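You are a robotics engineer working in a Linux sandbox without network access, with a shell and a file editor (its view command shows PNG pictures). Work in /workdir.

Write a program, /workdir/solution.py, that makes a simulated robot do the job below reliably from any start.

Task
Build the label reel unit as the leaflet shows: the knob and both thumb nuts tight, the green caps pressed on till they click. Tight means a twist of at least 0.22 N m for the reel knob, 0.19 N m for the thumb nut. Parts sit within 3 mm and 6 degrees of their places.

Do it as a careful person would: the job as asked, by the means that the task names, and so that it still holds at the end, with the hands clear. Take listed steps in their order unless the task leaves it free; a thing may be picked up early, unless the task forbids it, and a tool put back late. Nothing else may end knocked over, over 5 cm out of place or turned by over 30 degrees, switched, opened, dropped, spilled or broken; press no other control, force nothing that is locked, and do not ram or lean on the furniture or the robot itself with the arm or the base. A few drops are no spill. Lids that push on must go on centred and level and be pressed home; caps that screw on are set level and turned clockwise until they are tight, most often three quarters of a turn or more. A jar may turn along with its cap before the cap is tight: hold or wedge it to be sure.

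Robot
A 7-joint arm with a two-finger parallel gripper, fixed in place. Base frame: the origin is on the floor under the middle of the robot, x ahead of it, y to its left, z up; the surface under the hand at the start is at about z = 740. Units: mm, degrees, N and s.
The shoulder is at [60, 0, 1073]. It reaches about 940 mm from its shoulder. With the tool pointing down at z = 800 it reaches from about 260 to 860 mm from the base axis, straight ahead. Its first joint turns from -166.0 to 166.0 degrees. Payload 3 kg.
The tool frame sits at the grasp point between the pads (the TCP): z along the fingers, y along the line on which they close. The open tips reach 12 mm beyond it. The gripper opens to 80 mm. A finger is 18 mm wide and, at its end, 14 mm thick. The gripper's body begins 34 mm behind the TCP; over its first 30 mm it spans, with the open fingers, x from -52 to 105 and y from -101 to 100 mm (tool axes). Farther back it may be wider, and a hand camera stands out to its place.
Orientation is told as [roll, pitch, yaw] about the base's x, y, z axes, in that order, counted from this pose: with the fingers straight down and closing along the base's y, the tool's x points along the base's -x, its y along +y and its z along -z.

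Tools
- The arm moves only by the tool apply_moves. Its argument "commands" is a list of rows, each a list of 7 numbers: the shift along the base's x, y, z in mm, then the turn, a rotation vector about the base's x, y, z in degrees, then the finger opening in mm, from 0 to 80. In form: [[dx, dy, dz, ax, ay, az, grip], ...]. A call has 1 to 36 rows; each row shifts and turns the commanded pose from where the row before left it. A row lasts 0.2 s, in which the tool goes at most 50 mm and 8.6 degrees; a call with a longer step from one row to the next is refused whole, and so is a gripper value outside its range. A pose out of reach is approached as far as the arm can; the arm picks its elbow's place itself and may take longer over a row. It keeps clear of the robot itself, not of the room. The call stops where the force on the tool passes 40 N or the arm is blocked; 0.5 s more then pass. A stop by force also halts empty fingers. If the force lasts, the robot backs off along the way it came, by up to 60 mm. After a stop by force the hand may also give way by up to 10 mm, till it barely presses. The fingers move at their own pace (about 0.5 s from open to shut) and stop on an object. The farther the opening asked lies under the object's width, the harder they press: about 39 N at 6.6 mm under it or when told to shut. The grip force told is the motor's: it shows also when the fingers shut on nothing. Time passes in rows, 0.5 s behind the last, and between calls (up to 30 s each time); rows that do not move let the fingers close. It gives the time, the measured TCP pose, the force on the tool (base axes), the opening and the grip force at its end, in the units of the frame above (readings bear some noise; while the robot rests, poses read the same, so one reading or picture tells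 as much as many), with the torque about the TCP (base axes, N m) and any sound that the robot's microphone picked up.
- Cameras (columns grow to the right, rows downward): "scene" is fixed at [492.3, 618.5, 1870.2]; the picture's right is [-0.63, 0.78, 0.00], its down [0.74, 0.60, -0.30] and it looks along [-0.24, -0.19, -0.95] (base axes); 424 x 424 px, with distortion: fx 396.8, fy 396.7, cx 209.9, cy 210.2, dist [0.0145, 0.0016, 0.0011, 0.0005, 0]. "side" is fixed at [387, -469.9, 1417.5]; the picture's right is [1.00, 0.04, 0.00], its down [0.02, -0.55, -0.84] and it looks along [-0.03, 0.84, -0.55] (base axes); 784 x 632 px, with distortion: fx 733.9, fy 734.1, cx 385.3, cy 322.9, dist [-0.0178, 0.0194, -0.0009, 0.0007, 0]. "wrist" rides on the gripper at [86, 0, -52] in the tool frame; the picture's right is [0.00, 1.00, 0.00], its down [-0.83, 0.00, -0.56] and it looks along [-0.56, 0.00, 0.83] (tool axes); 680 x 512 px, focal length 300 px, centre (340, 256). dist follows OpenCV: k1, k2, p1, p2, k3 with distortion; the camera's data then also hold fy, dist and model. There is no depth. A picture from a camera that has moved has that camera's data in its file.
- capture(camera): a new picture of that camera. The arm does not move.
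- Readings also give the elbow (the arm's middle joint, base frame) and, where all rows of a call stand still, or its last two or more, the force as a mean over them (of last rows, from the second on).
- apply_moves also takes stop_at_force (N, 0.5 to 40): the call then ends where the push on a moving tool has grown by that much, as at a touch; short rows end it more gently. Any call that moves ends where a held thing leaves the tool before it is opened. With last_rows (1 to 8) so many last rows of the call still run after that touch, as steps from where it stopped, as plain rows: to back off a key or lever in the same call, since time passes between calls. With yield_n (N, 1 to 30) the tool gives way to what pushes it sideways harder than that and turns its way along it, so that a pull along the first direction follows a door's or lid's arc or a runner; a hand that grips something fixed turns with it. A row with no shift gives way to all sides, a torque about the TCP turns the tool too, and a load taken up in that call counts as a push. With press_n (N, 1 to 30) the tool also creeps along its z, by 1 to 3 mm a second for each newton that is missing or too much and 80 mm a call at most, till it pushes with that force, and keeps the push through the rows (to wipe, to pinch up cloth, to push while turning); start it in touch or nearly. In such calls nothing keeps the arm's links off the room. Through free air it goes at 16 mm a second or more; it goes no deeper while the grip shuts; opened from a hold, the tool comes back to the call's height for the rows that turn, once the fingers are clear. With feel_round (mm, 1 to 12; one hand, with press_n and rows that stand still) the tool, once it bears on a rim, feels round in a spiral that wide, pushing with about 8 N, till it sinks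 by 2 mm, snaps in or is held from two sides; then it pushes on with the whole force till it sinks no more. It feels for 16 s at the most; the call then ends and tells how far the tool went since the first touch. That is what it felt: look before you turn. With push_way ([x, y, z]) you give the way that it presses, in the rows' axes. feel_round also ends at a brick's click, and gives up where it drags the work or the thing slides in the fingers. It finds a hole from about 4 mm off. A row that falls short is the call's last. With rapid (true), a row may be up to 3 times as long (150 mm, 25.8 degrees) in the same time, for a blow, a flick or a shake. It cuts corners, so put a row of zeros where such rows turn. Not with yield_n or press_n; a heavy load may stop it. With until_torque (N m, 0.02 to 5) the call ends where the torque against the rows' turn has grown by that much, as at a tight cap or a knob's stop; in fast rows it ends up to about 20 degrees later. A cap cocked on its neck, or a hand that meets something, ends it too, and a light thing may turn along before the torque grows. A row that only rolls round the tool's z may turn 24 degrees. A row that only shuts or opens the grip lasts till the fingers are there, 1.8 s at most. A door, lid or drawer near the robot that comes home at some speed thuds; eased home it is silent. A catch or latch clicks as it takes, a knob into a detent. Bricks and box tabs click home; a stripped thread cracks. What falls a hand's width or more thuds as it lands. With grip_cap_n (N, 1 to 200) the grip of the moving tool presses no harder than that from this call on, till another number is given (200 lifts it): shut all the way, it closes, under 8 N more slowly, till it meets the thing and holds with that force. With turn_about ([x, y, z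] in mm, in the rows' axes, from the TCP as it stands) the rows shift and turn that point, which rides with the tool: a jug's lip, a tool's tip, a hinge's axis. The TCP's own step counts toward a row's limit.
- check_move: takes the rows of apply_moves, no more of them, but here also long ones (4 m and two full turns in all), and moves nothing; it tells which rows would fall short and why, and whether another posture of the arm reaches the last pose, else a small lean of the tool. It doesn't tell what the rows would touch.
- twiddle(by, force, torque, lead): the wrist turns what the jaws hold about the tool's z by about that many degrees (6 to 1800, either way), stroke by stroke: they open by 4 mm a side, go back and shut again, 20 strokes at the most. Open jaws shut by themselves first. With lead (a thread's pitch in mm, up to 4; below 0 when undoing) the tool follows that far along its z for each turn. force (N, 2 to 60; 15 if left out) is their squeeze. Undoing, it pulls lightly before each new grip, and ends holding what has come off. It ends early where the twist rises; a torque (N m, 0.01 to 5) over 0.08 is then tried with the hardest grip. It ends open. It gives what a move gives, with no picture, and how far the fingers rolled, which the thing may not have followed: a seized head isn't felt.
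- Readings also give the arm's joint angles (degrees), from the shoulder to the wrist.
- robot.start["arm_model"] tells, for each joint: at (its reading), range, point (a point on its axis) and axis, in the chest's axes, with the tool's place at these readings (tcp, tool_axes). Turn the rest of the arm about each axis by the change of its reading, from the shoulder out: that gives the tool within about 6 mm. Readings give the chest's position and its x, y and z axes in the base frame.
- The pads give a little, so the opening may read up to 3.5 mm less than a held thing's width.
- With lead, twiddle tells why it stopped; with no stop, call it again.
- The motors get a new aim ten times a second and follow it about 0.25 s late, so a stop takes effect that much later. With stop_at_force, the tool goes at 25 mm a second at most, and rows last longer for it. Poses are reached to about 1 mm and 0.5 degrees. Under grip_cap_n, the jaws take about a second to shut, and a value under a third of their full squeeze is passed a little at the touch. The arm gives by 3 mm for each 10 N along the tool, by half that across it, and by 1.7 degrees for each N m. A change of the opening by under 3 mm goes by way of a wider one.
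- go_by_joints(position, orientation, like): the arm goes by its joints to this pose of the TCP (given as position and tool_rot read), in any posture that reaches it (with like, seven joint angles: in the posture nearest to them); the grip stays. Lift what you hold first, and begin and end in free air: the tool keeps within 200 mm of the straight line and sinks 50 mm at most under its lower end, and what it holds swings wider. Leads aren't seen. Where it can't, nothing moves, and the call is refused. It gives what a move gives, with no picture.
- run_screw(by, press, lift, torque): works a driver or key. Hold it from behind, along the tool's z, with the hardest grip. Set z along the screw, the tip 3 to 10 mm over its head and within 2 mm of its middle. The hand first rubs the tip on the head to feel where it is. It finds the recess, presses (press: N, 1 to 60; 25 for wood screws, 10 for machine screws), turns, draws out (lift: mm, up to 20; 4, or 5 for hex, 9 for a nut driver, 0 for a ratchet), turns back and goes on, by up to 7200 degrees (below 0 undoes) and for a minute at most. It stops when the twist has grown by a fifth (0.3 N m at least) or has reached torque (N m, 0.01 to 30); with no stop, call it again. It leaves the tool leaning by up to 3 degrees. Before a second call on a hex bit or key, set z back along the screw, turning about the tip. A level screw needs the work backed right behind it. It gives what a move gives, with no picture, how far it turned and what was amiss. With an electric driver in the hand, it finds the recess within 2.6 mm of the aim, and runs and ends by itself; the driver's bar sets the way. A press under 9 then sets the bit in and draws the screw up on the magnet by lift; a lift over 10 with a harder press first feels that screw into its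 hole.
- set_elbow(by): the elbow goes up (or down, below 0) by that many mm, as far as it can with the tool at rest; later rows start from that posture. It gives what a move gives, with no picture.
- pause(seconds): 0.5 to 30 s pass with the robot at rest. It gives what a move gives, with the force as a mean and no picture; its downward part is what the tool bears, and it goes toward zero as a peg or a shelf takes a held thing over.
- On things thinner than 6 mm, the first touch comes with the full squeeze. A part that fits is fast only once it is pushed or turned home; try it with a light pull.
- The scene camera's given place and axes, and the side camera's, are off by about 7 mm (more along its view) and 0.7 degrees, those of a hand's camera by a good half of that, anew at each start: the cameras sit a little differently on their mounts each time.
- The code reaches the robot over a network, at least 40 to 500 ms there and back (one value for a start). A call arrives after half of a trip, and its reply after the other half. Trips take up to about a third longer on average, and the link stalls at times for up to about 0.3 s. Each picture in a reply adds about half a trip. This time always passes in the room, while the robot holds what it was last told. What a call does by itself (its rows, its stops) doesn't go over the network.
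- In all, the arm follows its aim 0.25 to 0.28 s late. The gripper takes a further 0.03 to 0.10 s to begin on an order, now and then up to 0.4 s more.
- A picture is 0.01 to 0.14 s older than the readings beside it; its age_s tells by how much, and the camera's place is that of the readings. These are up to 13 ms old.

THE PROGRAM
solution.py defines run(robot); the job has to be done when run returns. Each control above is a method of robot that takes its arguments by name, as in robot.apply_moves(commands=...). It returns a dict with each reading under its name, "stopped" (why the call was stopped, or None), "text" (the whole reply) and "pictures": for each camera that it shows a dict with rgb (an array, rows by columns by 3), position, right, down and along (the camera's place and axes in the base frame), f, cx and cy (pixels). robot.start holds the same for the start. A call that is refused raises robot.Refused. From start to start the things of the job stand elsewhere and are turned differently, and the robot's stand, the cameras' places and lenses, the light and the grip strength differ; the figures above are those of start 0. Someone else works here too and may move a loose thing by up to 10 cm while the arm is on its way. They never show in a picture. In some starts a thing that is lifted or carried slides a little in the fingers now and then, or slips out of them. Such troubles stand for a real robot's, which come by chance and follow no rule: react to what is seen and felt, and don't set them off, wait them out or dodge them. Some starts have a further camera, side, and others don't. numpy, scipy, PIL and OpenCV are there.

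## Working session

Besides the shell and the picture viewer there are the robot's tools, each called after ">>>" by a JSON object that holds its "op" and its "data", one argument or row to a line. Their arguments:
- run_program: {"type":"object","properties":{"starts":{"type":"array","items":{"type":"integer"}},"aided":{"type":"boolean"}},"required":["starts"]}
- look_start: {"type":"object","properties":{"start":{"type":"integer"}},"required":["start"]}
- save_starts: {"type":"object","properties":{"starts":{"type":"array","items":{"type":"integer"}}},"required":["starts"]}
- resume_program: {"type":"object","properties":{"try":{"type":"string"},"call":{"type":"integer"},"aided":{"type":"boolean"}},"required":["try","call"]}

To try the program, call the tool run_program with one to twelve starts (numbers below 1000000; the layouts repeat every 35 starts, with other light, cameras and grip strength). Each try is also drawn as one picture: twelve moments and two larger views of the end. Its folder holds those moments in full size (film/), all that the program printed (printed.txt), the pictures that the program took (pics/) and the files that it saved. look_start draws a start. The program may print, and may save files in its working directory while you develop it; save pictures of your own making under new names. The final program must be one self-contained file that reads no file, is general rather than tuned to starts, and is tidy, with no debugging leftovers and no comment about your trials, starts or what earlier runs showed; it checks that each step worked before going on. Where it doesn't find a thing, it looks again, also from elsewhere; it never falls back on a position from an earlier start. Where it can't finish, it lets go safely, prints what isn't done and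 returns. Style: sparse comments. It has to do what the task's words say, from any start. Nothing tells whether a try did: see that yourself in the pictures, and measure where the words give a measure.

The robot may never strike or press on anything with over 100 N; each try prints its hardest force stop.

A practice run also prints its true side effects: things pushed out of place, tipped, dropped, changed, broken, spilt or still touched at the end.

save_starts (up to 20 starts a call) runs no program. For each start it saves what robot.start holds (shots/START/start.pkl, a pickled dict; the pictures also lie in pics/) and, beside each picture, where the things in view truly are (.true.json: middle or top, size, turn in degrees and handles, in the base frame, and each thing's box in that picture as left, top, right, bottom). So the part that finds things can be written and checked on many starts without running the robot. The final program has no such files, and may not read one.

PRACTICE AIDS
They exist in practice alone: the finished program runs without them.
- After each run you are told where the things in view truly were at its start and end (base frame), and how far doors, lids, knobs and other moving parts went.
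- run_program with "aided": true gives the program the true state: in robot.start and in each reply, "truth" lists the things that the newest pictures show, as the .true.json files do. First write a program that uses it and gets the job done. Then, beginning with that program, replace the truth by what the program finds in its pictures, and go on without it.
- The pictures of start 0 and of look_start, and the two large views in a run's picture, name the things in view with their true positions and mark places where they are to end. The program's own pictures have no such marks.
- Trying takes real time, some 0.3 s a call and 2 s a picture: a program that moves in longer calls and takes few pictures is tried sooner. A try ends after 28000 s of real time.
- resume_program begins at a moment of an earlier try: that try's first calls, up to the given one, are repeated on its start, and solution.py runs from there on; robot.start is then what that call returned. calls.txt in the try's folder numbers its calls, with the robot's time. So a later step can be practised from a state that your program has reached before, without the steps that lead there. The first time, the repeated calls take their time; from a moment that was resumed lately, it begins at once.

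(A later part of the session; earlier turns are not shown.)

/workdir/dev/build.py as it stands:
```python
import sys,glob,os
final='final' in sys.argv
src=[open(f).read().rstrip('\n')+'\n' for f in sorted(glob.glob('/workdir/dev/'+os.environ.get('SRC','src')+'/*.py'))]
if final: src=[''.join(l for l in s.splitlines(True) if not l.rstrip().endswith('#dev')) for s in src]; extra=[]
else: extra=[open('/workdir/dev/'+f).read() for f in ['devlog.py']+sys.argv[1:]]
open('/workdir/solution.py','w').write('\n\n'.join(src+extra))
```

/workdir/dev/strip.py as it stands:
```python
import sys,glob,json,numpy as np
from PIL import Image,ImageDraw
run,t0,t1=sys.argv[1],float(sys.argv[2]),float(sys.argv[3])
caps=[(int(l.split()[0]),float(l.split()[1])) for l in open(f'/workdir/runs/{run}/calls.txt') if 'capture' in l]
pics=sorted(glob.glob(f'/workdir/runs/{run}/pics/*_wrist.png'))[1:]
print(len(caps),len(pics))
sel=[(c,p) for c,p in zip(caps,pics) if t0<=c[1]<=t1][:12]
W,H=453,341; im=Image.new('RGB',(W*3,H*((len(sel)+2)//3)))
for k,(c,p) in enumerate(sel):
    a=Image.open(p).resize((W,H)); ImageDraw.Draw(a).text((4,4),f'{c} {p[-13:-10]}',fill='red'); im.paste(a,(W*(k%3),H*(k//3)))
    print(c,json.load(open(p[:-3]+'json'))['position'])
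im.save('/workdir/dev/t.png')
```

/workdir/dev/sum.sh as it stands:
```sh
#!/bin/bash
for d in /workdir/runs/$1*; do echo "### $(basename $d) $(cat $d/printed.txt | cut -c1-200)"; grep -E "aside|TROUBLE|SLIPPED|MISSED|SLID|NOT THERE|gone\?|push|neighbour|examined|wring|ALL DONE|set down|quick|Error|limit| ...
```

```bash
cd /workdir; W=90 dev/sum.sh 033 | grep -vE "set down|examined|ALL DONE"; echo; grep -A200 "== thumb nut" runs/033_start205/log.txt | grep -E "twiddle|wring|seat|\[ " | cut -c1-260
```

```text
### 033_start205 
193|490|27   wring 0.38 grip 22.90
463|1106|39   wring 0.28 grip 23.40
489|1144|39   quick turns
559|1382|40   wring 0.27 grip 23.40
585|1422|40   quick turns
### 033_start310 
189|512|27   wring 0.33 grip 21.00
459|1168|39   wring 0.22 grip 21.20
485|1211|39   quick turns
554|1456|41   wring 0.25 grip 20.90
580|1499|41   quick turns
### 033_start316 
183|490|23   wring 0.33 grip 24.20
221|565|24   hold 0.52 [3.8 -0.0 17.0] 0.36 0.93 SLID
225|576|25   SLIPPED [47.4 -36.0 156.5] from [365.6 97.0 12.0]
243|608|26   hold 0.56 [0.5 0.0 3.4] 0.36 0.99 SLID
246|613|26   hold 0.41 [1.3 0.0 4.3] 0.49 0.96 SLID
377|875|31   SLIPPED [193.1 -108.0 75.7] from [287.7 -193.6 -13.0]
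408|938|36   hold 0.42 [-0.5 -0.0 3.2] 0.33 0.79 SLID
487|1203|37   wring 0.28 grip 24.00
513|1245|37   quick turns
526|1270|38     [ in row 21: the held thing left the tool; the commanded pose is now the m
526|1270|38   SLIPPED [153.8 -47.8 131.4] from [409.2 -214.6 -11.5]
616|1558|41   wring 0.19 grip 23.90
642|1600|41   quick turns
### 033_start319 
37|68|19 == aside thumb nut [-24.6 -90.8 -11.5]
55|116|20 == aside bearing bar [16.6 114.7 -13.0]
207|570|26   wring 0.39 grip 31.10
246|655|29   hold 0.65 [0.4 0.0 2.5] 0.40 0.89 SLID
275|719|30   hold 0.59 [1.3 -0.0 5.9] 0.18 0.99 SLID
297|764|31     [ in row 17: the held thing left the tool; the commanded pose is now the me
297|764|31   SLIPPED [97.4 8.9 176.0] from [264.0 -136.6 17.0]
349|878|37   SLIPPED [393.6 -103.6 61.4] from [393.9 -104.1 11.4]
485|1156|44   hold 0.26 [1.6 0.0 2.2] 0.41 0.63 SLID
506|1196|45   SLIPPED [-8.6 -95.8 106.5] from [-28.5 -152.9 -11.5]
567|1455|48   wring 0.32 grip 31.60
625|1697|49   wring 0.30 grip 31.20
### 033_start321 
179|520|31   wring 0.35 grip 31.30
321|825|42   gone? shaft cap [848.5 -8.7 748.0] 0.00 1.00
467|1251|50   wring 0.31 grip 31.20
512|1483|51   wring 0.31 grip 31.40
### 033_start323 
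170|460|25   wring 0.36 grip 32.20
411|1045|39   wring 0.29 grip 32.10
487|1306|41   wring 0.29 grip 31.80
### 033_start325 
115|215|20   gone? reel flange [106.6 592.8 751.0] -0.08 1.00
202|531|25   wring 0.35 grip 40.00
467|1179|40   wring 0.30 grip 39.90
513|1409|41   wring 0.29 grip 40.20
### 033_start345 
188|522|25   wring 0.35 grip 44.50
271|696|29   hold 0.55 [-0.5 -0.0 3.2] 0.53 0.76 SLID
442|1172|37   wring 0.31 grip 44.20
496|1419|38   wring 0.31 grip 43.80

415|906|39   seat 88.00 seen 88.44 share 0.91 colour 1.00
419|972|39   twiddle tcp [15.1 -34.7 102.1] F [0.0 0.1 -0.2] Mz 0.01 w 39.50 0.10  fingers rolled:1000.0 strokes:7
420|1032|39   twiddle tcp [15.8 -35.4 99.0] F [0.1 0.1 0.0] Mz 0.01 w 39.30 0.10  fingers rolled:900.0 strokes:6
421|1066|39     [ t at the wrist rose to the torque asked for   ]
421|1066|39   twiddle tcp [15.3 -34.7 98.5] F [-0.1 -0.2 0.1] Mz -0.01 w 39.30 0.00 the twist at the wrist rose to the torque asked for fingers rolled:261.0 strokes:4
424|1068|39   seat 88.00 seen 82.23 share 0.84 colour 1.00
463|1106|39   wring 0.28 12 11 7 11 6 0 -2 19 15 18 19 15 28 27 30 24 29 17 15 6 20 12 7 7 2 4 -1 1 1 26 23 22 18 25 | 23.40 25.20 [0.1 0.1 2.0] 22.60
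512|1182|40   seat 88.00 seen 88.33 share 1.00 colour 0.96
516|1252|40   twiddle tcp [112.5 -35.1 101.1] F [-0.1 0.1 0.1] Mz 0.02 w 40.10 0.10  fingers rolled:1040.0 strokes:7
517|1313|40   twiddle tcp [112.6 -34.8 100.1] F [0.0 -0.2 -0.0] Mz -0.02 w 38.70 0.10  fingers rolled:900.0 strokes:6
518|1347|40     [ t at the wrist rose to the torque asked for   ]
518|1347|40   twiddle tcp [112.4 -34.5 99.9] F [-0.1 0.1 0.1] Mz 0.00 w 38.70 0.00 the twist at the wrist rose to the torque asked for fingers rolled:235.0 strokes:4
521|1349|40   seat 88.00 seen 82.48 share 0.93 colour 0.97
559|1382|40   wring 0.27 3 1 1 7 12 10 14 14 18 22 29 31 21 18 28 14 18 8 14 11 7 10 2 4 2 9 23 27 23 18 18 19 20 9 | 23.40 25.50 [-0.1 -1.1 0.6] 10.80
```

```bash
cd /workdir; python3 - <<'E'
import difflib
def load(r):
    L=[l.split() for l in open(f'runs/{r}/calls.txt') if l[0].isdigit()]
    t=[0]+[float(l[1]) for l in L]
    return [l[3][0] for l in L],[round(b-a,1) for a,b in zip(t,t[1:])],t
a,da,ta=load('032_start205'); b,db,tb=load('033_start205')
for tag,i1,i2,j1,j2 in difflib.SequenceMatcher(None,a,b,autojunk=False).get_opcodes():
    if tag=='equal':
        for i,j in zip(range(i1,i2),range(j1,j2)):
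            if abs(da[i]-db[j])>0.7 and a[i-1]!='c': print('  dt',i+1,j+1,ta[i],a[i],da[i],db[j])
    else: print(tag,i1+1,j1+1,ta[i1],''.join(a[i1:i2])[:20],da[i1:i2][:6],'|',''.join(b[j1:j2])[:20],db[j1:j2][:6])
E
grep -E "==" runs/033_start205/log.txt | tr '\n' ' '; grep -h "stops so far\|40 N\|passed" runs/0[23]*/log.txt | head
```

```text
  dt 55 55 102.6 a 3.0 6.0
  dt 56 56 105.6 a 5.6 1.4
delete 58 58 112.6 a [1.4] |  []
delete 76 75 140.4 aaapcapcapcaaapaapca [6.4, 1.4, 1.4, 1.0, 0.1, 2.5] |  []
  dt 261 77 619.3 a 3.6 6.4
  dt 277 93 644.4 a 6.3 3.5
  dt 303 119 696.5 a 7.8 3.0
  dt 304 120 704.3 a 2.0 5.3
  dt 320 136 727.7 a 5.1 4.2
  dt 325 141 739.7 a 2.2 1.3
  dt 327 143 743.7 a 1.4 4.1
insert 334 150 757.9  [] | aapaapcaaaapcaaattta [2.7, 1.4, 1.1, 1.4, 3.9, 1.1]
insert 362 365 802.0  [] | a [3.2]
  dt 428 432 1060.5 a 0.7 1.5
  dt 461 465 1086.8 a 1.4 2.5
  dt 462 466 1088.2 a 2.2 1.3
insert 463 467 1090.4  [] | p [1.1]
  dt 463 468 1090.4 a 2.0 1.2
insert 465 470 1093.6  [] | aapaaaapaaaapaaaapaa [2.3, 1.4, 1.1, 1.2, 1.3, 2.4]
  dt 465 518 1093.6 t 11.7 33.9
delete 469 522 1107.8 a [3.7] |  []
  dt 471 523 1113.5 a 3.0 2.0
  dt 513 565 1152.8 a 1.4 2.1
  dt 535 587 1185.4 a 4.1 1.4
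delete 536 588 1189.5 pcapcaaapaapcaaaaapc [1.0, 0.1, 2.8, 1.0, 0.1, 0.9] |  []
38|60|19 == spacer collar 59|114|20 == reel flange 81|155|21 == label roll 103|196|22 == reel flange 124|234|23 == reel knob 195|494|27 == pressure roller 219|542|28 == drive roller 243|591|29 == label sensor 264|628|30 == guide roller 287|676|31 == guide roller 310|720|32 == shaft cap 332|760|34 == shaft cap 372|833|37 == bearing bar 393|869|38 == thumb nut 490|1145|39 == thumb nut 341|837|49     [ in row 2: the force on the tool passed its limit at 40 N (the readings are from af  1, the hardest at 40 N ]
363|868|50     [ in row 1: the held thing left the tool; the commanded pose is now the measured one  1, the hardest at 40 N ]
81|231|68     [ in row 12: the force on the tool passed its limit at 40 N (the readings are from a  1, the hardest at 40 N ]
<run_path>.Trouble: the arm was stopped on its way (stopped in row 12: the force on the tool passed its limit at 40 N (the readings are from after the stop); the commanded pose is now the measured one)
75|184|88     [ in row 1: the force on the tool passed its limit at 40 N (the readings are from af  1, the hardest at 40 N ]
77|190|88     [  thud 1, the hardest at 40 N ]
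111|262|99     [ in row 21: the arm was blocked (forearm on something outside); the commanded pose   2, the hardest at 40 N ]
53|139|95     [ in row 1: the force on the tool passed its limit at 40 N (the readings are from af  1, the hardest at 40 N ]
83|227|119     [  thud 1, the hardest at 40 N ]
212|518|165     [  thud 1, the hardest at 40 N ]
```

```bash
cd /workdir; python3 dev/strip.py 032_start205 748 803; awk '$2>755 && $2<790' runs/032_start205/calls.txt | awk '{printf "%s:%s:%s ",$1,$2,substr($4,1,3)}'; echo; sed -n '/^332|/,/^372|/p' runs/033_start205/log.txt | cut -c1-170;  awk '$1>337 && $1<353' runs/033_start205/calls.txt | awk '{printf "%s:%s:%s ",$1,$2,substr($4,1,3)}'
```

```text
84 84
(332, 750.3) [668.7, 308.3, 965.5]
(335, 759.0) [827.6, 397.0, 900.5]
(343, 773.0) [742.7, 298.1, 885.0]
(350, 786.1) [662.3, 254.3, 1014.7]
(353, 789.9) [667.4, 257.3, 847.6]
(361, 802.0) [532.3, 279.3, 929.3]
333:757.9:app 334:759.0:pau 335:759.0:cap 336:759.9:app 337:762.7:app 338:764.1:app 339:765.1:pau 340:766.5:app 341:771.9:app 342:773.0:pau 343:773.0:cap 344:775.2:app 345:777.4:app 346:778.8:app 347:780.1:app 348:785.0:app 349:786.1:pau 350:786.1:cap 351:788.7:app 352:789.8:pau 353:789.9:cap 
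332|760|34   seat 67.50 seen 66.66 share 0.70 colour 1.00
332|760|34 == shaft cap
335|766|35   plan 43.19 [235.2 239.0 -0.0] pitch 50.00 roll -131.40 24.01
338|775|35   near 0.69 1.00 [-0.7 0.3 0.0] -0.00
342|781|35   grip 14.80 of 16.02 23.20 at [-0.2 -0.5 1.4] j [14, 81, 18, 45, 44, 37, 85]
343|783|36   set down [252.1 117.6 1.4] pitch 50.00 roll -85.86 lean 0.20
346|789|36   hold 1.00 [5.2 0.0 -4.1] 0.83 1.00 
348|794|36   landed [0.2 -0.4 -0.6] True [3, 78, 18, 47, 31, 76, 60]
353|802|36   plan 0.00 [245.0 120.0 -4.5] pitch 0.00 roll -0.29 32.01
356|806|36   near 0.89 1.00 [-0.1 -0.4 0.0] 0.00
360|812|36   grip 15.20 of 16.02 23.00 at [-0.3 -0.5 -1.3] j [16, 61, 9, 71, -11, 49, 5]
364|818|37   hold 0.94 [-1.7 0.0 0.8] 3.62 1.00 
365|821|37   centred [-0.4 -0.8 0.2]
366|824|37   centred [-0.0 -0.1 -0.6]
367|827|37   down [100.0 45.2 67.7] want 67.50 True
368|829|37     [  snap  ]
368|829|37   home True 66.70
372|833|37   seat 67.50 seen 66.55 share 0.75 colour 1.00
338:775.1:cap 339:776.0:app 340:778.8:app 341:780.2:app 342:781.2:pau 343:782.6:app 344:788.1:app 345:789.2:pau 346:789.2:cap 347:791.4:app 348:793.7:app 349:794.9:app 350:796.3:app 351:800.9:app 352:802.0:pau 
```

View /workdir/dev/t.png

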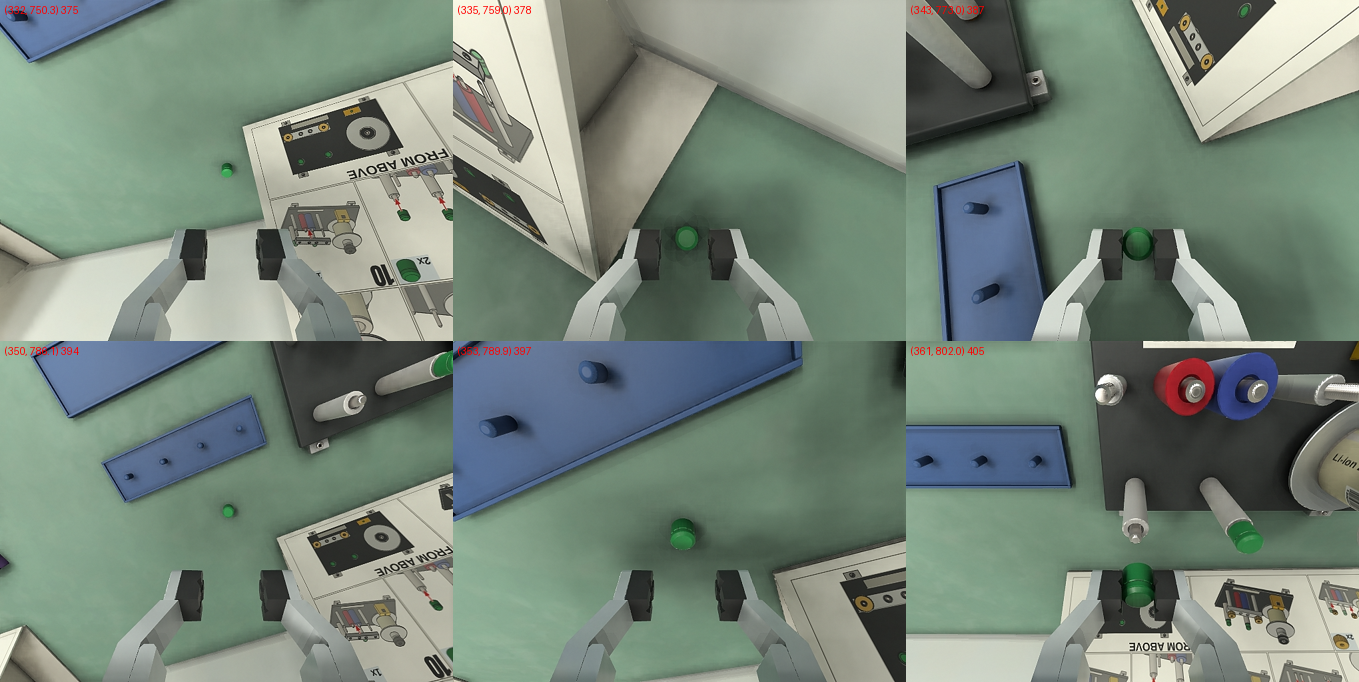

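>>> {"op": "run_program", "data": {
  "starts": [4,19,30,32,43,47,57,136,316,319],
  "aided": true
}}

```text
start 4: the program ran to its end; ended at 1505 s after 577 calls; force stops 0; side effects: none; picture: runs/034_start4/film.png
truly, at the start (base frame, mm): spacer collar middle [756.0, 293.0, 747.0], turned 20.0 degrees; reel flange middle [526.0, 99.0, 751.0], turned 74.0 degrees; reel flange middle [787.0, 163.0, 751.0], turned 165.0 degrees; small label roll middle [678.0, 207.0, 770.0], turned 90.0 degrees; label sensor middle [595.0, 250.0, 763.0], turned -155.0 degrees; drive roller middle [867.0, -250.0, 772.0], turned -95.0 degrees; pressure roller middle [879.0, -297.0, 772.0], turned 171.0 degrees; guide roller middle [578.0, -294.0, 777.0], turned -87.0 degrees; guide roller middle [814.0, -400.0, 772.0], turned 166.0 degrees; bearing bar middle [829.0, -47.0, 747.0], turned 94.0 degrees; reel knob middle [702.0, 302.0, 750.0], turned 84.0 degrees; thumb nut middle [623.0, -5.0, 748.0], turned -12.0 degrees; thumb nut middle [503.0, -127.0, 748.0], turned -148.0 degrees; shaft cap middle [818.0, -194.0, 748.0], turned 162.0 degrees; shaft cap middle [824.0, -248.0, 748.0], turned 140.0 degrees; small parts tray middle [556.0, -292.0, 744.0], turned -91.0 degrees
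truly, at the end (base frame, mm): spacer collar middle [729.0, 45.0, 767.0], turned 1.0 degrees; reel flange middle [729.0, 45.0, 849.0], turned 55.0 degrees; reel flange middle [729.0, 45.0, 785.0], turned 127.0 degrees; small label roll middle [729.0, 45.0, 808.0], turned 75.0 degrees; label sensor middle [656.0, 35.0, 783.0], turned 90.0 degrees; drive roller middle [679.0, -80.0, 794.0], turned 10.0 degrees; pressure roller middle [679.0, -106.0, 794.0], turned 81.0 degrees; guide roller middle [759.0, -60.0, 794.0], turned -72.0 degrees; guide roller middle [759.0, -130.0, 794.0], turned -60.0 degrees; bearing bar middle [679.0, -93.0, 835.0], turned 90.0 degrees; reel knob middle [729.0, 45.0, 870.0], turned 14.0 degrees; thumb nut middle [679.0, -45.0, 850.0], turned -47.0 degrees; thumb nut middle [679.0, -142.0, 850.0], turned -163.0 degrees; shaft cap middle [759.0, -60.0, 835.0], turned 138.0 degrees; shaft cap middle [759.0, -130.0, 835.0], turned 156.0 degrees; roller tray middle [739.0, -300.0, 750.0], turned -90.0 degrees

start 19: the program ran to its end; ended at 1278 s after 464 calls; force stops 0; side effects: none; picture: runs/034_start19/film.png
truly, at the start (base frame, mm): spacer collar middle [773.0, 35.0, 747.0], turned -88.0 degrees; reel flange middle [476.0, -107.0, 751.0], turned -45.0 degrees; reel flange middle [469.0, 321.0, 751.0], turned 94.0 degrees; small label roll middle [707.0, 226.0, 770.0], turned -83.0 degrees; label sensor middle [485.0, 83.0, 763.0], turned -174.0 degrees; drive roller middle [790.0, -60.0, 772.0], turned -169.0 degrees; pressure roller middle [444.0, -376.0, 772.0], turned -36.0 degrees; guide roller middle [870.0, -390.0, 772.0], turned -132.0 degrees; guide roller middle [806.0, -117.0, 772.0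], turned 163.0 degrees; bearing bar middle [480.0, 10.0, 747.0], turned 176.0 degrees; reel knob middle [598.0, 130.0, 750.0], turned -8.0 degrees; thumb nut middle [579.0, -246.0, 753.0], turned 88.0 degrees; thumb nut middle [482.0, -242.0, 748.0], turned -56.0 degrees; shaft cap middle [648.0, -469.0, 748.0], turned -11.0 degrees; shaft cap middle [490.0, -375.0, 748.0], turned 57.0 degrees; small parts tray middle [564.0, -302.0, 744.0], turned -90.0 degrees
truly, at the end (base frame, mm): spacer collar middle [679.0, 45.0, 767.0], turned -57.0 degrees; reel flange middle [679.0, 45.0, 849.0], turned -31.0 degrees; reel flange middle [679.0, 45.0, 785.0], turned 56.0 degrees; small label roll middle [678.0, 46.0, 808.0], turned -106.0 degrees; label sensor middle [606.0, 36.0, 783.0], turned 90.0 degrees; drive roller middle [629.0, -80.0, 794.0], turned 138.0 degrees; pressure roller middle [629.0, -106.0, 794.0], turned 100.0 degrees; guide roller middle [709.0, -129.0, 794.0], turned 2.0 degrees; guide roller middle [709.0, -60.0, 794.0], turned 119.0 degrees; bearing bar middle [629.0, -93.0, 835.0], turned 90.0 degrees; reel knob middle [679.0, 45.0, 870.0], turned 27.0 degrees; thumb nut middle [629.0, -142.0, 850.0], turned 49.0 degrees; thumb nut middle [629.0, -45.0, 850.0], turned -59.0 degrees; shaft cap middle [709.0, -60.0, 835.0], turned 123.0 degrees; shaft cap middle [709.0, -130.0, 835.0], turned 78.0 degrees; roller tray middle [689.0, -300.0, 750.0], turned -90.0 degrees

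start 30: the program ran to its end; ended at 1461 s after 604 calls; force stops 0; side effects: none; picture: runs/034_start30/film.png
truly, at the start (base frame, mm): spacer collar middle [669.0, 386.0, 747.0], turned 106.0 degrees; reel flange middle [322.0, 661.0, 751.0], turned 32.0 degrees; reel flange middle [210.0, 547.0, 751.0], turned 94.0 degrees; small label roll middle [544.0, 488.0, 770.0], turned 71.0 degrees; label sensor middle [134.0, 479.0, 763.0], turned -35.0 degrees; drive roller middle [781.0, 63.0, 772.0], turned -55.0 degrees; pressure roller middle [731.0, 78.0, 772.0], turned -173.0 degrees; guide roller middle [481.0, 134.0, 772.0], turned -162.0 degrees; guide roller middle [614.0, -15.0, 772.0], turned 39.0 degrees; bearing bar middle [378.0, 240.0, 747.0], turned -150.0 degrees; reel knob middle [385.0, 504.0, 750.0], turned 22.0 degrees; thumb nut middle [549.0, 25.0, 748.0], turned -4.0 degrees; thumb nut middle [430.0, 200.0, 748.0], turned -118.0 degrees; shaft cap middle [828.0, 387.0, 748.0], turned -86.0 degrees; shaft cap middle [515.0, 101.0, 748.0], turned -73.0 degrees
truly, at the end (base frame, mm): spacer collar middle [448.0, 441.0, 767.0], turned 126.0 degrees; reel flange middle [448.0, 441.0, 849.0], turned 9.0 degrees; reel flange middle [448.0, 441.0, 785.0], turned 64.0 degrees; small label roll middle [448.0, 442.0, 808.0], turned 62.0 degrees; label sensor middle [404.0, 382.0, 783.0], turned -45.0 degrees; drive roller middle [502.0, 317.0, 794.0], turned -107.0 degrees; pressure roller middle [519.0, 299.0, 794.0], turned -45.0 degrees; guide roller middle [594.0, 338.0, 794.0], turned -131.0 degrees; guide roller middle [544.0, 388.0, 794.0], turned 69.0 degrees; bearing bar middle [510.0, 308.0, 835.0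], turned 135.0 degrees; reel knob middle [448.0, 441.0, 870.0], turned 52.0 degrees; thumb nut middle [545.0, 274.0, 850.0], turned 1.0 degrees; thumb nut middle [477.0, 342.0, 850.0], turned -140.0 degrees; shaft cap middle [593.0, 339.0, 835.0], turned -54.0 degrees; shaft cap middle [544.0, 388.0, 835.0], turned 49.0 degrees; roller tray middle [699.0, 204.0, 750.0], turned -45.0 degrees

start 32: the program ran to its end; ended at 1663 s after 697 calls; force stops 0; side effects: none; picture: runs/034_start32/film.png
truly, at the start (base frame, mm): spacer collar middle [422.0, 562.0, 747.0], turned 57.0 degrees; reel flange middle [219.0, 407.0, 751.0], turned -121.0 degrees; reel flange middle [145.0, 538.0, 751.0], turned 145.0 degrees; small label roll middle [214.0, 633.0, 770.0], turned -130.0 degrees; label sensor middle [294.0, 308.0, 763.0], turned -175.0 degrees; drive roller middle [703.0, 306.0, 772.0], turned 82.0 degrees; pressure roller middle [548.0, 461.0, 772.0], turned -92.0 degrees; guide roller middle [803.0, 87.0, 772.0], turned 43.0 degrees; guide roller middle [375.0, 180.0, 772.0], turned -56.0 degrees; bearing bar middle [426.0, 286.0, 747.0], turned 131.0 degrees; reel knob middle [316.0, 557.0, 750.0], turned -91.0 degrees; thumb nut middle [860.0, 102.0, 748.0], turned -21.0 degrees; thumb nut middle [793.0, 299.0, 748.0], turned 124.0 degrees; shaft cap middle [613.0, 404.0, 748.0], turned 76.0 degrees; shaft cap middle [463.0, 98.0, 748.0], turned 142.0 degrees
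truly, at the end (base frame, mm): spacer collar middle [448.0, 442.0, 767.0], turned 34.0 degrees; reel flange middle [448.0, 441.0, 785.0], turned -149.0 degrees; reel flange middle [448.0, 441.0, 849.0], turned 107.0 degrees; small label roll middle [447.0, 441.0, 808.0], turned -157.0 degrees; label sensor middle [404.0, 382.0, 783.0], turned 135.0 degrees; drive roller middle [502.0, 316.0, 794.0], turned -165.0 degrees; pressure roller middle [520.0, 299.0, 794.0], turned -151.0 degrees; guide roller middle [593.0, 338.0, 794.0], turned 82.0 degrees; guide roller middle [544.0, 388.0, 794.0], turned -56.0 degrees; bearing bar middle [511.0, 308.0, 835.0], turned -45.0 degrees; reel knob middle [448.0, 441.0, 870.0], turned -138.0 degrees; thumb nut middle [545.0, 274.0, 850.0], turned -6.0 degrees; thumb nut middle [477.0, 342.0, 850.0], turned 64.0 degrees; shaft cap middle [593.0, 339.0, 835.0], turned 77.0 degrees; shaft cap middle [544.0, 388.0, 835.0], turned -97.0 degrees; roller tray middle [699.0, 204.0, 750.0], turned -45.0 degrees

start 43: the program ran to its end; ended at 1277 s after 485 calls; force stops 0; side effects: none; picture: runs/034_start43/film.png
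truly, at the start (base frame, mm): spacer collar middle [427.0, 669.0, 747.0], turned 52.0 degrees; reel flange middle [415.0, 345.0, 751.0], turned 32.0 degrees; reel flange middle [303.0, 533.0, 751.0], turned -31.0 degrees; small label roll middle [267.0, 657.0, 770.0], turned -59.0 degrees; label sensor middle [429.0, 589.0, 763.0], turned -69.0 degrees; drive roller middle [509.0, 154.0, 772.0], turned -125.0 degrees; pressure roller middle [773.0, 326.0, 772.0], turned -166.0 degrees; guide roller middle [634.0, 488.0, 772.0], turned 151.0 degrees; guide roller middle [663.0, 434.0, 772.0], turned 167.0 degrees; bearing bar middle [485.0, 249.0, 747.0], turned 72.0 degrees; reel knob middle [373.0, 698.0, 750.0], turned -114.0 degrees; thumb nut middle [634.0, 43.0, 748.0], turned -66.0 degrees; thumb nut middle [850.0, 248.0, 748.0], turned 136.0 degrees; shaft cap middle [566.0, 134.0, 748.0], turned 161.0 degrees; shaft cap middle [551.0, 227.0, 748.0], turned -75.0 degrees
truly, at the end (base frame, mm): spacer collar middle [484.0, 476.0, 767.0], turned -30.0 degrees; reel flange middle [483.0, 477.0, 785.0], turned 31.0 degrees; reel flange middle [484.0, 477.0, 849.0], turned -53.0 degrees; small label roll middle [483.0, 476.0, 808.0], turned -89.0 degrees; label sensor middle [440.0, 418.0, 783.0], turned 135.0 degrees; drive roller middle [537.0, 353.0, 794.0], turned -12.0 degrees; pressure roller middle [556.0, 335.0, 794.0], turned -54.0 degrees; guide roller middle [579.0, 424.0, 794.0], turned 143.0 degrees; guide roller middle [629.0, 374.0, 794.0], turned 175.0 degrees; bearing bar middle [547.0, 343.0, 835.0], turned -45.0 degrees; reel knob middle [484.0, 477.0, 870.0], turned -165.0 degrees; thumb nut middle [512.0, 378.0, 850.0], turned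 -60.0 degrees; thumb nut middle [581.0, 309.0, 850.0], turned 148.0 degrees; shaft cap middle [579.0, 424.0, 835.0], turned 147.0 degrees; shaft cap middle [629.0, 374.0, 835.0], turned -15.0 degrees; roller tray middle [735.0, 240.0, 750.0], turned -45.0 degrees

start 47: the program ran to its end; ended at 1454 s after 524 calls; force stops 0; side effects: none; picture: runs/034_start47/film.png
truly, at the start (base frame, mm): spacer collar middle [496.0, -11.0, 747.0], turned -152.0 degrees; reel flange middle [562.0, 228.0, 751.0], turned 96.0 degrees; reel flange middle [414.0, 303.0, 751.0], turned 162.0 degrees; small label roll middle [487.0, -78.0, 770.0], turned -95.0 degrees; label sensor middle [513.0, 345.0, 763.0], turned 107.0 degrees; drive roller middle [723.0, -391.0, 772.0], turned 121.0 degrees; pressure roller middle [717.0, -227.0, 772.0], turned -20.0 degrees; guide roller middle [581.0, -465.0, 772.0], turned 31.0 degrees; guide roller middle [580.0, -211.0, 772.0], turned -42.0 degrees; bearing bar middle [438.0, 87.0, 747.0], turned -74.0 degrees; reel knob middle [795.0, 236.0, 750.0], turned 99.0 degrees; thumb nut middle [499.0, -392.0, 753.0], turned -41.0 degrees; thumb nut middle [382.0, -132.0, 748.0], turned 179.0 degrees; shaft cap middle [404.0, -27.0, 748.0], turned -54.0 degrees; shaft cap middle [424.0, -232.0, 748.0], turned 71.0 degrees; small parts tray middle [514.0, -302.0, 744.0], turned -90.0 degrees
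truly, at the end (base frame, mm): spacer collar middle [629.0, 45.0, 767.0], turned 113.0 degrees; reel flange middle [629.0, 45.0, 785.0], turned 74.0 degrees; reel flange middle [629.0, 45.0, 849.0], turned 126.0 degrees; small label roll middle [629.0, 45.0, 808.0], turned -87.0 degrees; label sensor middle [556.0, 35.0, 783.0], turned 90.0 degrees; drive roller middle [579.0, -81.0, 794.0], turned 81.0 degrees; pressure roller middle [579.0, -106.0, 794.0], turned 92.0 degrees; guide roller middle [659.0, -60.0, 794.0], turned -180.0 degrees; guide roller middle [659.0, -130.0, 794.0], turned -86.0 degrees; bearing bar middle [579.0, -93.0, 835.0], turned -90.0 degrees; reel knob middle [629.0, 45.0, 870.0], turned 52.0 degrees; thumb nut middle [579.0, -142.0, 850.0], turned -23.0 degrees; thumb nut middle [579.0, -45.0, 850.0], turned 167.0 degrees; shaft cap middle [659.0, -130.0, 835.0], turned -76.0 degrees; shaft cap middle [659.0, -60.0, 835.0], turned 72.0 degrees; roller tray middle [639.0, -300.0, 750.0], turned -90.0 degrees

start 57: the program ran to its end; ended at 1453 s after 550 calls; force stops 0; side effects: none; picture: runs/034_start57/film.png
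truly, at the start (base frame, mm): spacer collar middle [413.0, 466.0, 747.0], turned -80.0 degrees; reel flange middle [305.0, 328.0, 751.0], turned -21.0 degrees; reel flange middle [206.0, 439.0, 751.0], turned -34.0 degrees; small label roll middle [454.0, 722.0, 770.0], turned 121.0 degrees; label sensor middle [325.0, 581.0, 763.0], turned 91.0 degrees; drive roller middle [881.0, 110.0, 772.0], turned 141.0 degrees; pressure roller middle [781.0, 246.0, 772.0], turned -126.0 degrees; guide roller middle [698.0, 126.0, 772.0], turned -86.0 degrees; guide roller middle [881.0, 29.0, 772.0], turned -166.0 degrees; bearing bar middle [418.0, 220.0, 747.0], turned -22.0 degrees; reel knob middle [284.0, 521.0, 750.0], turned -84.0 degrees; thumb nut middle [464.0, 134.0, 748.0], turned 47.0 degrees; thumb nut middle [339.0, 202.0, 748.0], turned -45.0 degrees; shaft cap middle [577.0, 117.0, 753.0], turned -179.0 degrees; shaft cap middle [508.0, 111.0, 748.0], turned 108.0 degrees; small parts tray middle [648.0, 79.0, 744.0], turned -45.0 degrees
truly, at the end (base frame, mm): spacer collar middle [483.0, 406.0, 767.0], turned -145.0 degrees; reel flange middle [484.0, 406.0, 785.0], turned -30.0 degrees; reel flange middle [484.0, 406.0, 849.0], turned -53.0 degrees; small label roll middle [483.0, 406.0, 808.0], turned 153.0 degrees; label sensor middle [440.0, 347.0, 783.0], turned -45.0 degrees; drive roller middle [538.0, 281.0, 794.0], turned -106.0 degrees; pressure roller middle [555.0, 263.0, 794.0], turned -14.0 degrees; guide roller middle [580.0, 353.0, 794.0], turned -64.0 degrees; guide roller middle [629.0, 303.0, 794.0], turned -135.0 degrees; bearing bar middle [546.0, 272.0, 835.0], turned -45.0 degrees; reel knob middle [484.0, 406.0, 870.0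], turned -133.0 degrees; thumb nut middle [581.0, 238.0, 850.0], turned 44.0 degrees; thumb nut middle [512.0, 307.0, 850.0], turned -71.0 degrees; shaft cap middle [629.0, 303.0, 835.0], turned -78.0 degrees; shaft cap middle [579.0, 353.0, 835.0], turned 118.0 degrees; roller tray middle [735.0, 169.0, 750.0], turned -45.0 degrees

start 136: the program ran to its end; ended at 1378 s after 537 calls; force stops 0; side effects: none; picture: runs/034_start136/film.png
truly, at the start (base frame, mm): spacer collar middle [396.0, 667.0, 747.0], turned 146.0 degrees; reel flange middle [333.0, 466.0, 751.0], turned -170.0 degrees; reel flange middle [297.0, 632.0, 751.0], turned 46.0 degrees; small label roll middle [553.0, 470.0, 770.0], turned 67.0 degrees; label sensor middle [466.0, 595.0, 763.0], turned 91.0 degrees; drive roller middle [440.0, 213.0, 772.0], turned 38.0 degrees; pressure roller middle [777.0, 272.0, 772.0], turned 91.0 degrees; guide roller middle [812.0, 194.0, 772.0], turned -137.0 degrees; guide roller middle [595.0, 277.0, 772.0], turned -5.0 degrees; bearing bar middle [338.0, 291.0, 747.0], turned -153.0 degrees; reel knob middle [197.0, 419.0, 750.0], turned 21.0 degrees; thumb nut middle [599.0, 405.0, 748.0], turned -102.0 degrees; thumb nut middle [663.0, 336.0, 748.0], turned -4.0 degrees; shaft cap middle [556.0, 69.0, 748.0], turned -174.0 degrees; shaft cap middle [409.0, 275.0, 748.0], turned -20.0 degrees; small parts tray middle [612.0, 115.0, 744.0], turned -45.0 degrees
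truly, at the end (base frame, mm): spacer collar middle [448.0, 442.0, 767.0], turned 133.0 degrees; reel flange middle [448.0, 441.0, 849.0], turned 108.0 degrees; reel flange middle [448.0, 441.0, 785.0], turned 24.0 degrees; small label roll middle [447.0, 441.0, 808.0], turned 67.0 degrees; label sensor middle [403.0, 383.0, 783.0], turned 135.0 degrees; drive roller middle [502.0, 317.0, 794.0], turned -36.0 degrees; pressure roller middle [520.0, 299.0, 794.0], turned -153.0 degrees; guide roller middle [543.0, 388.0, 794.0], turned -126.0 degrees; guide roller middle [593.0, 339.0, 794.0], turned 1.0 degrees; bearing bar middle [511.0, 308.0, 835.0], turned 135.0 degrees; reel knob middle [448.0, 441.0, 870.0], turned -35.0 degrees; thumb nut middle [545.0, 274.0, 850.0], turned -130.0 degrees; thumb nut middle [477.0, 342.0, 850.0], turned 28.0 degrees; shaft cap middle [544.0, 388.0, 835.0], turned -166.0 degrees; shaft cap middle [593.0, 339.0, 835.0], turned -64.0 degrees; roller tray middle [699.0, 204.0, 750.0], turned -45.0 degrees

start 316: the program ran to its end; ended at 1467 s after 565 calls; force stops 0; side effects: none; picture: runs/034_start316/film.png
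truly, at the start (base frame, mm): spacer collar middle [382.0, 356.0, 747.0], turned 152.0 degrees; reel flange middle [493.0, 213.0, 751.0], turned 141.0 degrees; reel flange middle [289.0, 395.0, 751.0], turned -150.0 degrees; small label roll middle [353.0, 507.0, 770.0], turned -127.0 degrees; label sensor middle [468.0, 664.0, 763.0], turned -111.0 degrees; drive roller middle [888.0, 117.0, 772.0], turned 163.0 degrees; pressure roller middle [529.0, 70.0, 772.0], turned -19.0 degrees; guide roller middle [731.0, 86.0, 772.0], turned -135.0 degrees; guide roller middle [876.0, 240.0, 772.0], turned -144.0 degrees; bearing bar middle [627.0, -33.0, 747.0], turned -47.0 degrees; reel knob middle [435.0, 533.0, 750.0], turned 168.0 degrees; thumb nut middle [698.0, -134.0, 748.0], turned 59.0 degrees; thumb nut middle [361.0, 244.0, 748.0], turned 42.0 degrees; shaft cap middle [713.0, 337.0, 748.0], turned -176.0 degrees; shaft cap middle [449.0, 133.0, 748.0], turned 7.0 degrees; leaflet middle [751.0, 497.0, 873.0], turned -47.0 degrees
truly, at the end (base frame, mm): spacer collar middle [519.0, 371.0, 767.0], turned -170.0 degrees; reel flange middle [519.0, 371.0, 849.0], turned 163.0 degrees; reel flange middle [519.0, 370.0, 785.0], turned -161.0 degrees; small label roll middle [519.0, 370.0, 808.0], turned -143.0 degrees; label sensor middle [474.0, 312.0, 783.0], turned -45.0 degrees; drive roller middle [573.0, 246.0, 794.0], turned -70.0 degrees; pressure roller middle [591.0, 228.0, 794.0], turned 109.0 degrees; guide roller middle [615.0, 317.0, 794.0], turned -111.0 degrees; guide roller middle [664.0, 268.0, 794.0], turned -107.0 degrees; bearing bar middle [581.0, 237.0, 835.0], turned -45.0 degrees; reel knob middle [519.0, 371.0, 870.0], turned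 135.0 degrees; thumb nut middle [616.0, 203.0, 850.0], turned 85.0 degrees; thumb nut middle [547.0, 272.0, 850.0], turned 13.0 degrees; shaft cap middle [664.0, 268.0, 835.0], turned -72.0 degrees; shaft cap middle [614.0, 317.0, 835.0], turned 15.0 degrees; roller tray middle [770.0, 134.0, 750.0], turned -45.0 degrees

start 319: the program ran to its end; ended at 1471 s after 520 calls; force stops 0; side effects: none; picture: runs/034_start319/film.png
truly, at the start (base frame, mm): spacer collar middle [756.0, 293.0, 747.0], turned 20.0 degrees; reel flange middle [526.0, 99.0, 751.0], turned 74.0 degrees; reel flange middle [787.0, 163.0, 751.0], turned 165.0 degrees; small label roll middle [678.0, 207.0, 770.0], turned 90.0 degrees; label sensor middle [595.0, 250.0, 763.0], turned -155.0 degrees; drive roller middle [867.0, -250.0, 772.0], turned -95.0 degrees; pressure roller middle [879.0, -297.0, 772.0], turned 171.0 degrees; guide roller middle [578.0, -294.0, 777.0], turned -87.0 degrees; guide roller middle [814.0, -400.0, 772.0], turned 166.0 degrees; bearing bar middle [829.0, -47.0, 747.0], turned 94.0 degrees; reel knob middle [702.0, 302.0, 750.0], turned 84.0 degrees; thumb nut middle [623.0, -5.0, 748.0], turned -12.0 degrees; thumb nut middle [503.0, -127.0, 748.0], turned -148.0 degrees; shaft cap middle [818.0, -194.0, 748.0], turned 162.0 degrees; shaft cap middle [824.0, -248.0, 748.0], turned 140.0 degrees
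truly, at the end (base frame, mm): spacer collar middle [729.0, 44.0, 767.0], turned 7.0 degrees; reel flange middle [729.0, 45.0, 849.0], turned 59.0 degrees; reel flange middle [729.0, 44.0, 785.0], turned 150.0 degrees; small label roll middle [729.0, 44.0, 808.0], turned 75.0 degrees; label sensor middle [656.0, 35.0, 783.0], turned 90.0 degrees; drive roller middle [679.0, -81.0, 794.0], turned 10.0 degrees; pressure roller middle [679.0, -107.0, 794.0], turned 77.0 degrees; guide roller middle [759.0, -60.0, 794.0], turned -71.0 degrees; guide roller middle [759.0, -130.0, 794.0], turned -134.0 degrees; bearing bar middle [679.0, -94.0, 835.0], turned 90.0 degrees; reel knob middle [729.0, 45.0, 870.0], turned 39.0 degrees; thumb nut middle [679.0, -45.0, 850.0], turned -50.0 degrees; thumb nut middle [679.0, -142.0, 850.0], turned -163.0 degrees; shaft cap middle [759.0, -60.0, 835.0], turned 137.0 degrees; shaft cap middle [759.0, -130.0, 835.0], turned 125.0 degrees; roller tray middle [739.0, -300.0, 750.0], turned -90.0 degrees
```

```bash
cd /workdir; for d in runs/034*; do echo "$(basename $d) slips $(grep -c SLIPPED $d/log.txt) slid $(grep -c SLID $d/log.txt) missed $(grep -c MISSED $d/log.txt) $(grep -E 'TROUBLE|NOT THERE|crack|pop' $d/log.txt | cut -c1-90 | tr '\n' ';') $(grep -E 'wring|quick' $d/log.txt | sed -E 's/.*wring ([0-9.]+) .*\| ([0-9]+).*/\1@\2/; s/.*quick.*/q/' | tr '\n' ' ')"; done
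```

```text
034_start136 slips 0 slid 2 missed 0  0.36@24 0.24@23 q 0.30@24 
034_start19 slips 0 slid 1 missed 0  0.39@34 0.33@34 0.30@33 
034_start30 slips 0 slid 0 missed 0  0.33@22 0.27@22 q 0.22@22 q 
034_start316 slips 0 slid 0 missed 0  0.35@23 0.25@23 q 0.26@24 q 
034_start319 slips 0 slid 0 missed 0  0.33@31 0.30@31 0.31@30 
034_start32 slips 0 slid 0 missed 0  0.33@19 0.25@21 0.26@20 q 0.23@21 0.25@21 q 
034_start4 slips 0 slid 2 missed 0 197|394|45   TROUBLE the reel knob has shifted in the fingers; 0.37@26 0.29@28 0.30@28 
034_start43 slips 0 slid 0 missed 0  0.33@37 0.31@36 0.29@37 
034_start47 slips 2 slid 1 missed 0 164|316|25   TROUBLE the reel knob has shifted in the fingers; 0.39@40 0.32@41 0.31@41 
034_start57 slips 2 slid 0 missed 0  0.35@39 0.32@39 0.34@39 
```

```bash
cd /workdir; grep -h wring runs/034_start32/log.txt runs/034_start30/log.txt runs/033_start316/log.txt runs/033_start310/log.txt | cut -c1-175; grep -h -iE "^.*(fast|quick|slow|yaw)" runs/021*/log.txt | head -24 | cut -c1-170
```

```text
200|534|27   wring 0.33 17 10 21 18 22 24 26 20 30 28 27 18 11 13 2 7 9 33 31 33 35 | 19.20 34.30 [5.2 -0.9 1.3] -7.00
457|1158|39   wring 0.25 14 10 15 13 9 9 8 8 6 4 -6 18 18 22 25 21 25 18 14 20 19 12 9 8 9 6 6 -4 1 20 28 23 24 23 | 21.20 25.60 [3.5 -4.5 -0.2] 11.10
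506|1228|39   wring 0.26 8 3 5 0 1 17 25 27 26 19 18 20 13 8 13 9 0 4 1 -3 10 16 23 25 23 8 17 3 8 13 6 4 8 1 | 20.90 25.30 [0.8 2.2 0.4] 1.20
622|1552|42   wring 0.23 15 5 8 8 5 3 0 0 15 18 19 10 11 19 27 20 19 17 19 18 14 14 13 15 6 5 1 2 -1 8 10 22 27 19 | 21.40 25.40 [0.4 -0.4 0.5] 12.90
669|1616|43   wring 0.25 13 4 6 -5 -6 14 28 22 25 16 10 22 11 13 9 2 -2 0 2 -4 9 19 22 22 15 24 16 12 10 9 10 5 -1 0 | 21.00 25.10 [0.0 2.2 1.9] 1.80
199|498|28   wring 0.33 10 11 10 14 12 20 17 12 23 27 18 30 32 29 32 39 | 22.10 34.40 [4.0 0.8 -0.1] -15.70
477|1137|42   wring 0.27 10 6 8 9 3 -3 -1 7 18 12 19 19 21 23 36 16 23 21 17 19 21 14 6 6 6 2 0 2 14 20 26 24 23 17 | 22.50 25.40 [-2.6 3.1 -0.9] 10.80
576|1420|44   wring 0.22 7 8 2 -2 16 7 10 18 21 16 19 27 19 20 25 19 16 11 14 7 9 4 6 6 -10 0 14 22 20 21 14 13 21 13 | 22.00 25.60 [0.6 -2.2 -0.7] 13.40
183|490|23   wring 0.33 12 13 16 9 13 24 14 20 12 15 8 5 2 2 30 28 13 37 33 29 | 24.20 34.60 [3.2 0.2 -3.5] -9.10
487|1203|37   wring 0.28 19 18 21 24 23 26 34 20 19 13 15 9 14 13 6 4 9 4 4 -1 -2 22 17 15 16 21 17 17 10 10 9 5 1 2 | 24.00 25.40 [-0.1 3.2 2.1] 11.60
616|1558|41   wring 0.19 12 8 16 18 19 19 15 15 19 18 11 16 11 14 5 5 3 4 3 -2 10 15 20 22 15 18 20 15 14 14 11 5 -2 1 | 23.90 25.50 [0.7 0.7 -0.5] 17.30
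189|512|27   wring 0.33 8 7 9 6 17 9 23 14 14 13 23 19 25 35 40 | 21.00 34.70 [1.4 0.2 -2.9] -18.90
459|1168|39   wring 0.22 7 2 5 3 -3 13 13 14 16 17 21 21 23 10 20 14 17 11 8 7 9 12 0 2 0 -2 9 12 18 23 17 16 17 15 | 21.20 25.50 [0.6 -0.5 -0.1] 11.60
554|1456|41   wring 0.25 0 4 2 -2 11 10 15 20 18 29 27 15 24 14 14 16 9 9 5 9 6 6 0 -4 11 17 23 17 13 14 13 13 6 11 | 20.90 25.40 [-0.7 1.0 -0.2] 11.60
83|233|42    yaw 90.0
85|294|42    yaw -91.0
87|328|42    yaw 31.0
118|360|43   SLOW yaw 31.00 -> 19.00 6 0 -6 12 13 20 15 18 15 14 27 28 26 15 22 22 21 18 15 9 11 9
148|389|43   SLOW yaw 19.00 -> 17.00 14 24 12 8 5 5 7 0 -2 -2 16 25 28 32 14 27 15 17 12 13 10 7
157|402|43   SPIN  8 8 {} yaw 17.00 -> 17.00 M 0.02 27.30 25.50 F [0.8 1.0 0.5]  [39.2 21.0 -9.8 126.0 6.3 33.2 3.0]
166|414|44   SPIN  23 3 {} yaw 17.00 -> 16.00 M 0.04 27.30 25.70 F [1.7 -1.0 -0.7]  [42.6 21.4 -13.2 125.5 8.6 33.8 7.7]
177|433|44   SPIN  23 3 {} yaw 16.00 -> 15.00 M 0.07 27.00 25.50 F [-1.1 0.8 0.1]  [47.0 21.9 -17.5 125.3 11.5 34.7 4.7]
185|451|44   TWID 0.35 yaw 15.00 -> 15.00  0.08, 0.52, -0.08] moment: [-0.01, -0.02, 0.03] width: 40.9 finger_force: 0.0 joint angles: [49.9, 22.1, -20.4, 125.5, 13.3, 34
194|468|45   SPIN  23 3 {'until_torque': 0.15} yaw 15.00 -> 14.00 M 0.06 27.00 25.40 F [0.8 -0.5 -0.1] stopped in row 3: the torque grew by the amount asked; the c [39.5 
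204|484|45   SPIN  23 3 {'until_torque': 0.2} yaw 14.00 -> 13.00 M 0.10 27.30 25.30 F [-0.8 -0.3 -0.8]  [43.5 21.3 -14.0 125.8 9.0 33.6 6.5]
215|503|45   SPIN  23 3 {'until_torque': 0.25} yaw 13.00 -> 13.00 M 0.21 27.00 25.50 F [-0.2 3.0 0.3]  [46.3 21.8 -16.8 125.3 11.0 34.4 5.5]
225|520|46   SPIN  23 3 {'until_torque': 0.3} yaw 13.00 -> 12.00 M 0.14 26.70 25.40 F [-0.6 0.3 0.1]  [50.7 22.2 -21.0 125.7 13.9 34.1 3.6]
256|552|46   SLOW yaw 12.00 -> 11.00 30 17 19 23 18 16 11 10 3 0 1 -8 -5 17 26 28 31 20 18 15 19 14
287|667|48    yaw 140.0
289|727|48    yaw -40.0
291|761|49    yaw 104.0
298|777|49   TWID 0.35 yaw 104.00 -> 96.00  [0.01, 0.16, -0.08] moment: [0.03, -0.05, -0.02] width: 40.3 finger_force: 0.0 joint angles: [33.5, 25.9, -13.6, 118.2, 9.6, 3
328|811|49   SLOW yaw 96.00 -> 89.00 -1 19 16 25 30 28 27 20 12 24 13 17 13 8 9 3 -2 -5 -4 13 19 29
343|838|49   TOP yaw 89.00 -> 89.00 M 0.32 [-6.3 -12.8 30.0]
351|850|50   SPIN deep 23 3 {} yaw 89.00 -> 84.00 M -0.05 26.90 25.30 F [-1.0 -1.1 1.1]  [25.4 25.6 -5.3 118.3 3.9 36.2 1.3]
373|876|50   WEDGE 4 yaw 84.00 -> 84.00 4 -2 2 -2 2 3 -1 -1 0 -2 1 1 [0.0 -1.1 0.6] 0.00
403|905|50   SLOW yaw 84.00 -> 83.00 14 13 3 2 5 -3 -10 13 23 25 26 23 20 21 22 17 14 3 5 -2 -3 -1
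85|275|40    yaw 150.0
```

```bash
cd /workdir; python3 dev/build.py final; cmp solution.py dev/final_031.py && echo same; grep -nE "^\s*#|  # " solution.py | cut -c1-140; grep -n "print(" solution.py
```

```text
same
21:# The base plate, from the middle of its top: x to the right, y away from its label.
1641:# The threaded parts: their pitch, their height when home, and the twists in N m that they need and are given.
1776:        # A weak grip slides round the knurl; quick turns then take the part further than slow ones.
1904:        print(f"Stopped: {trouble}. Not done: " + ", ".join(seat.kind.name for seat in STEPS[done:]))
```

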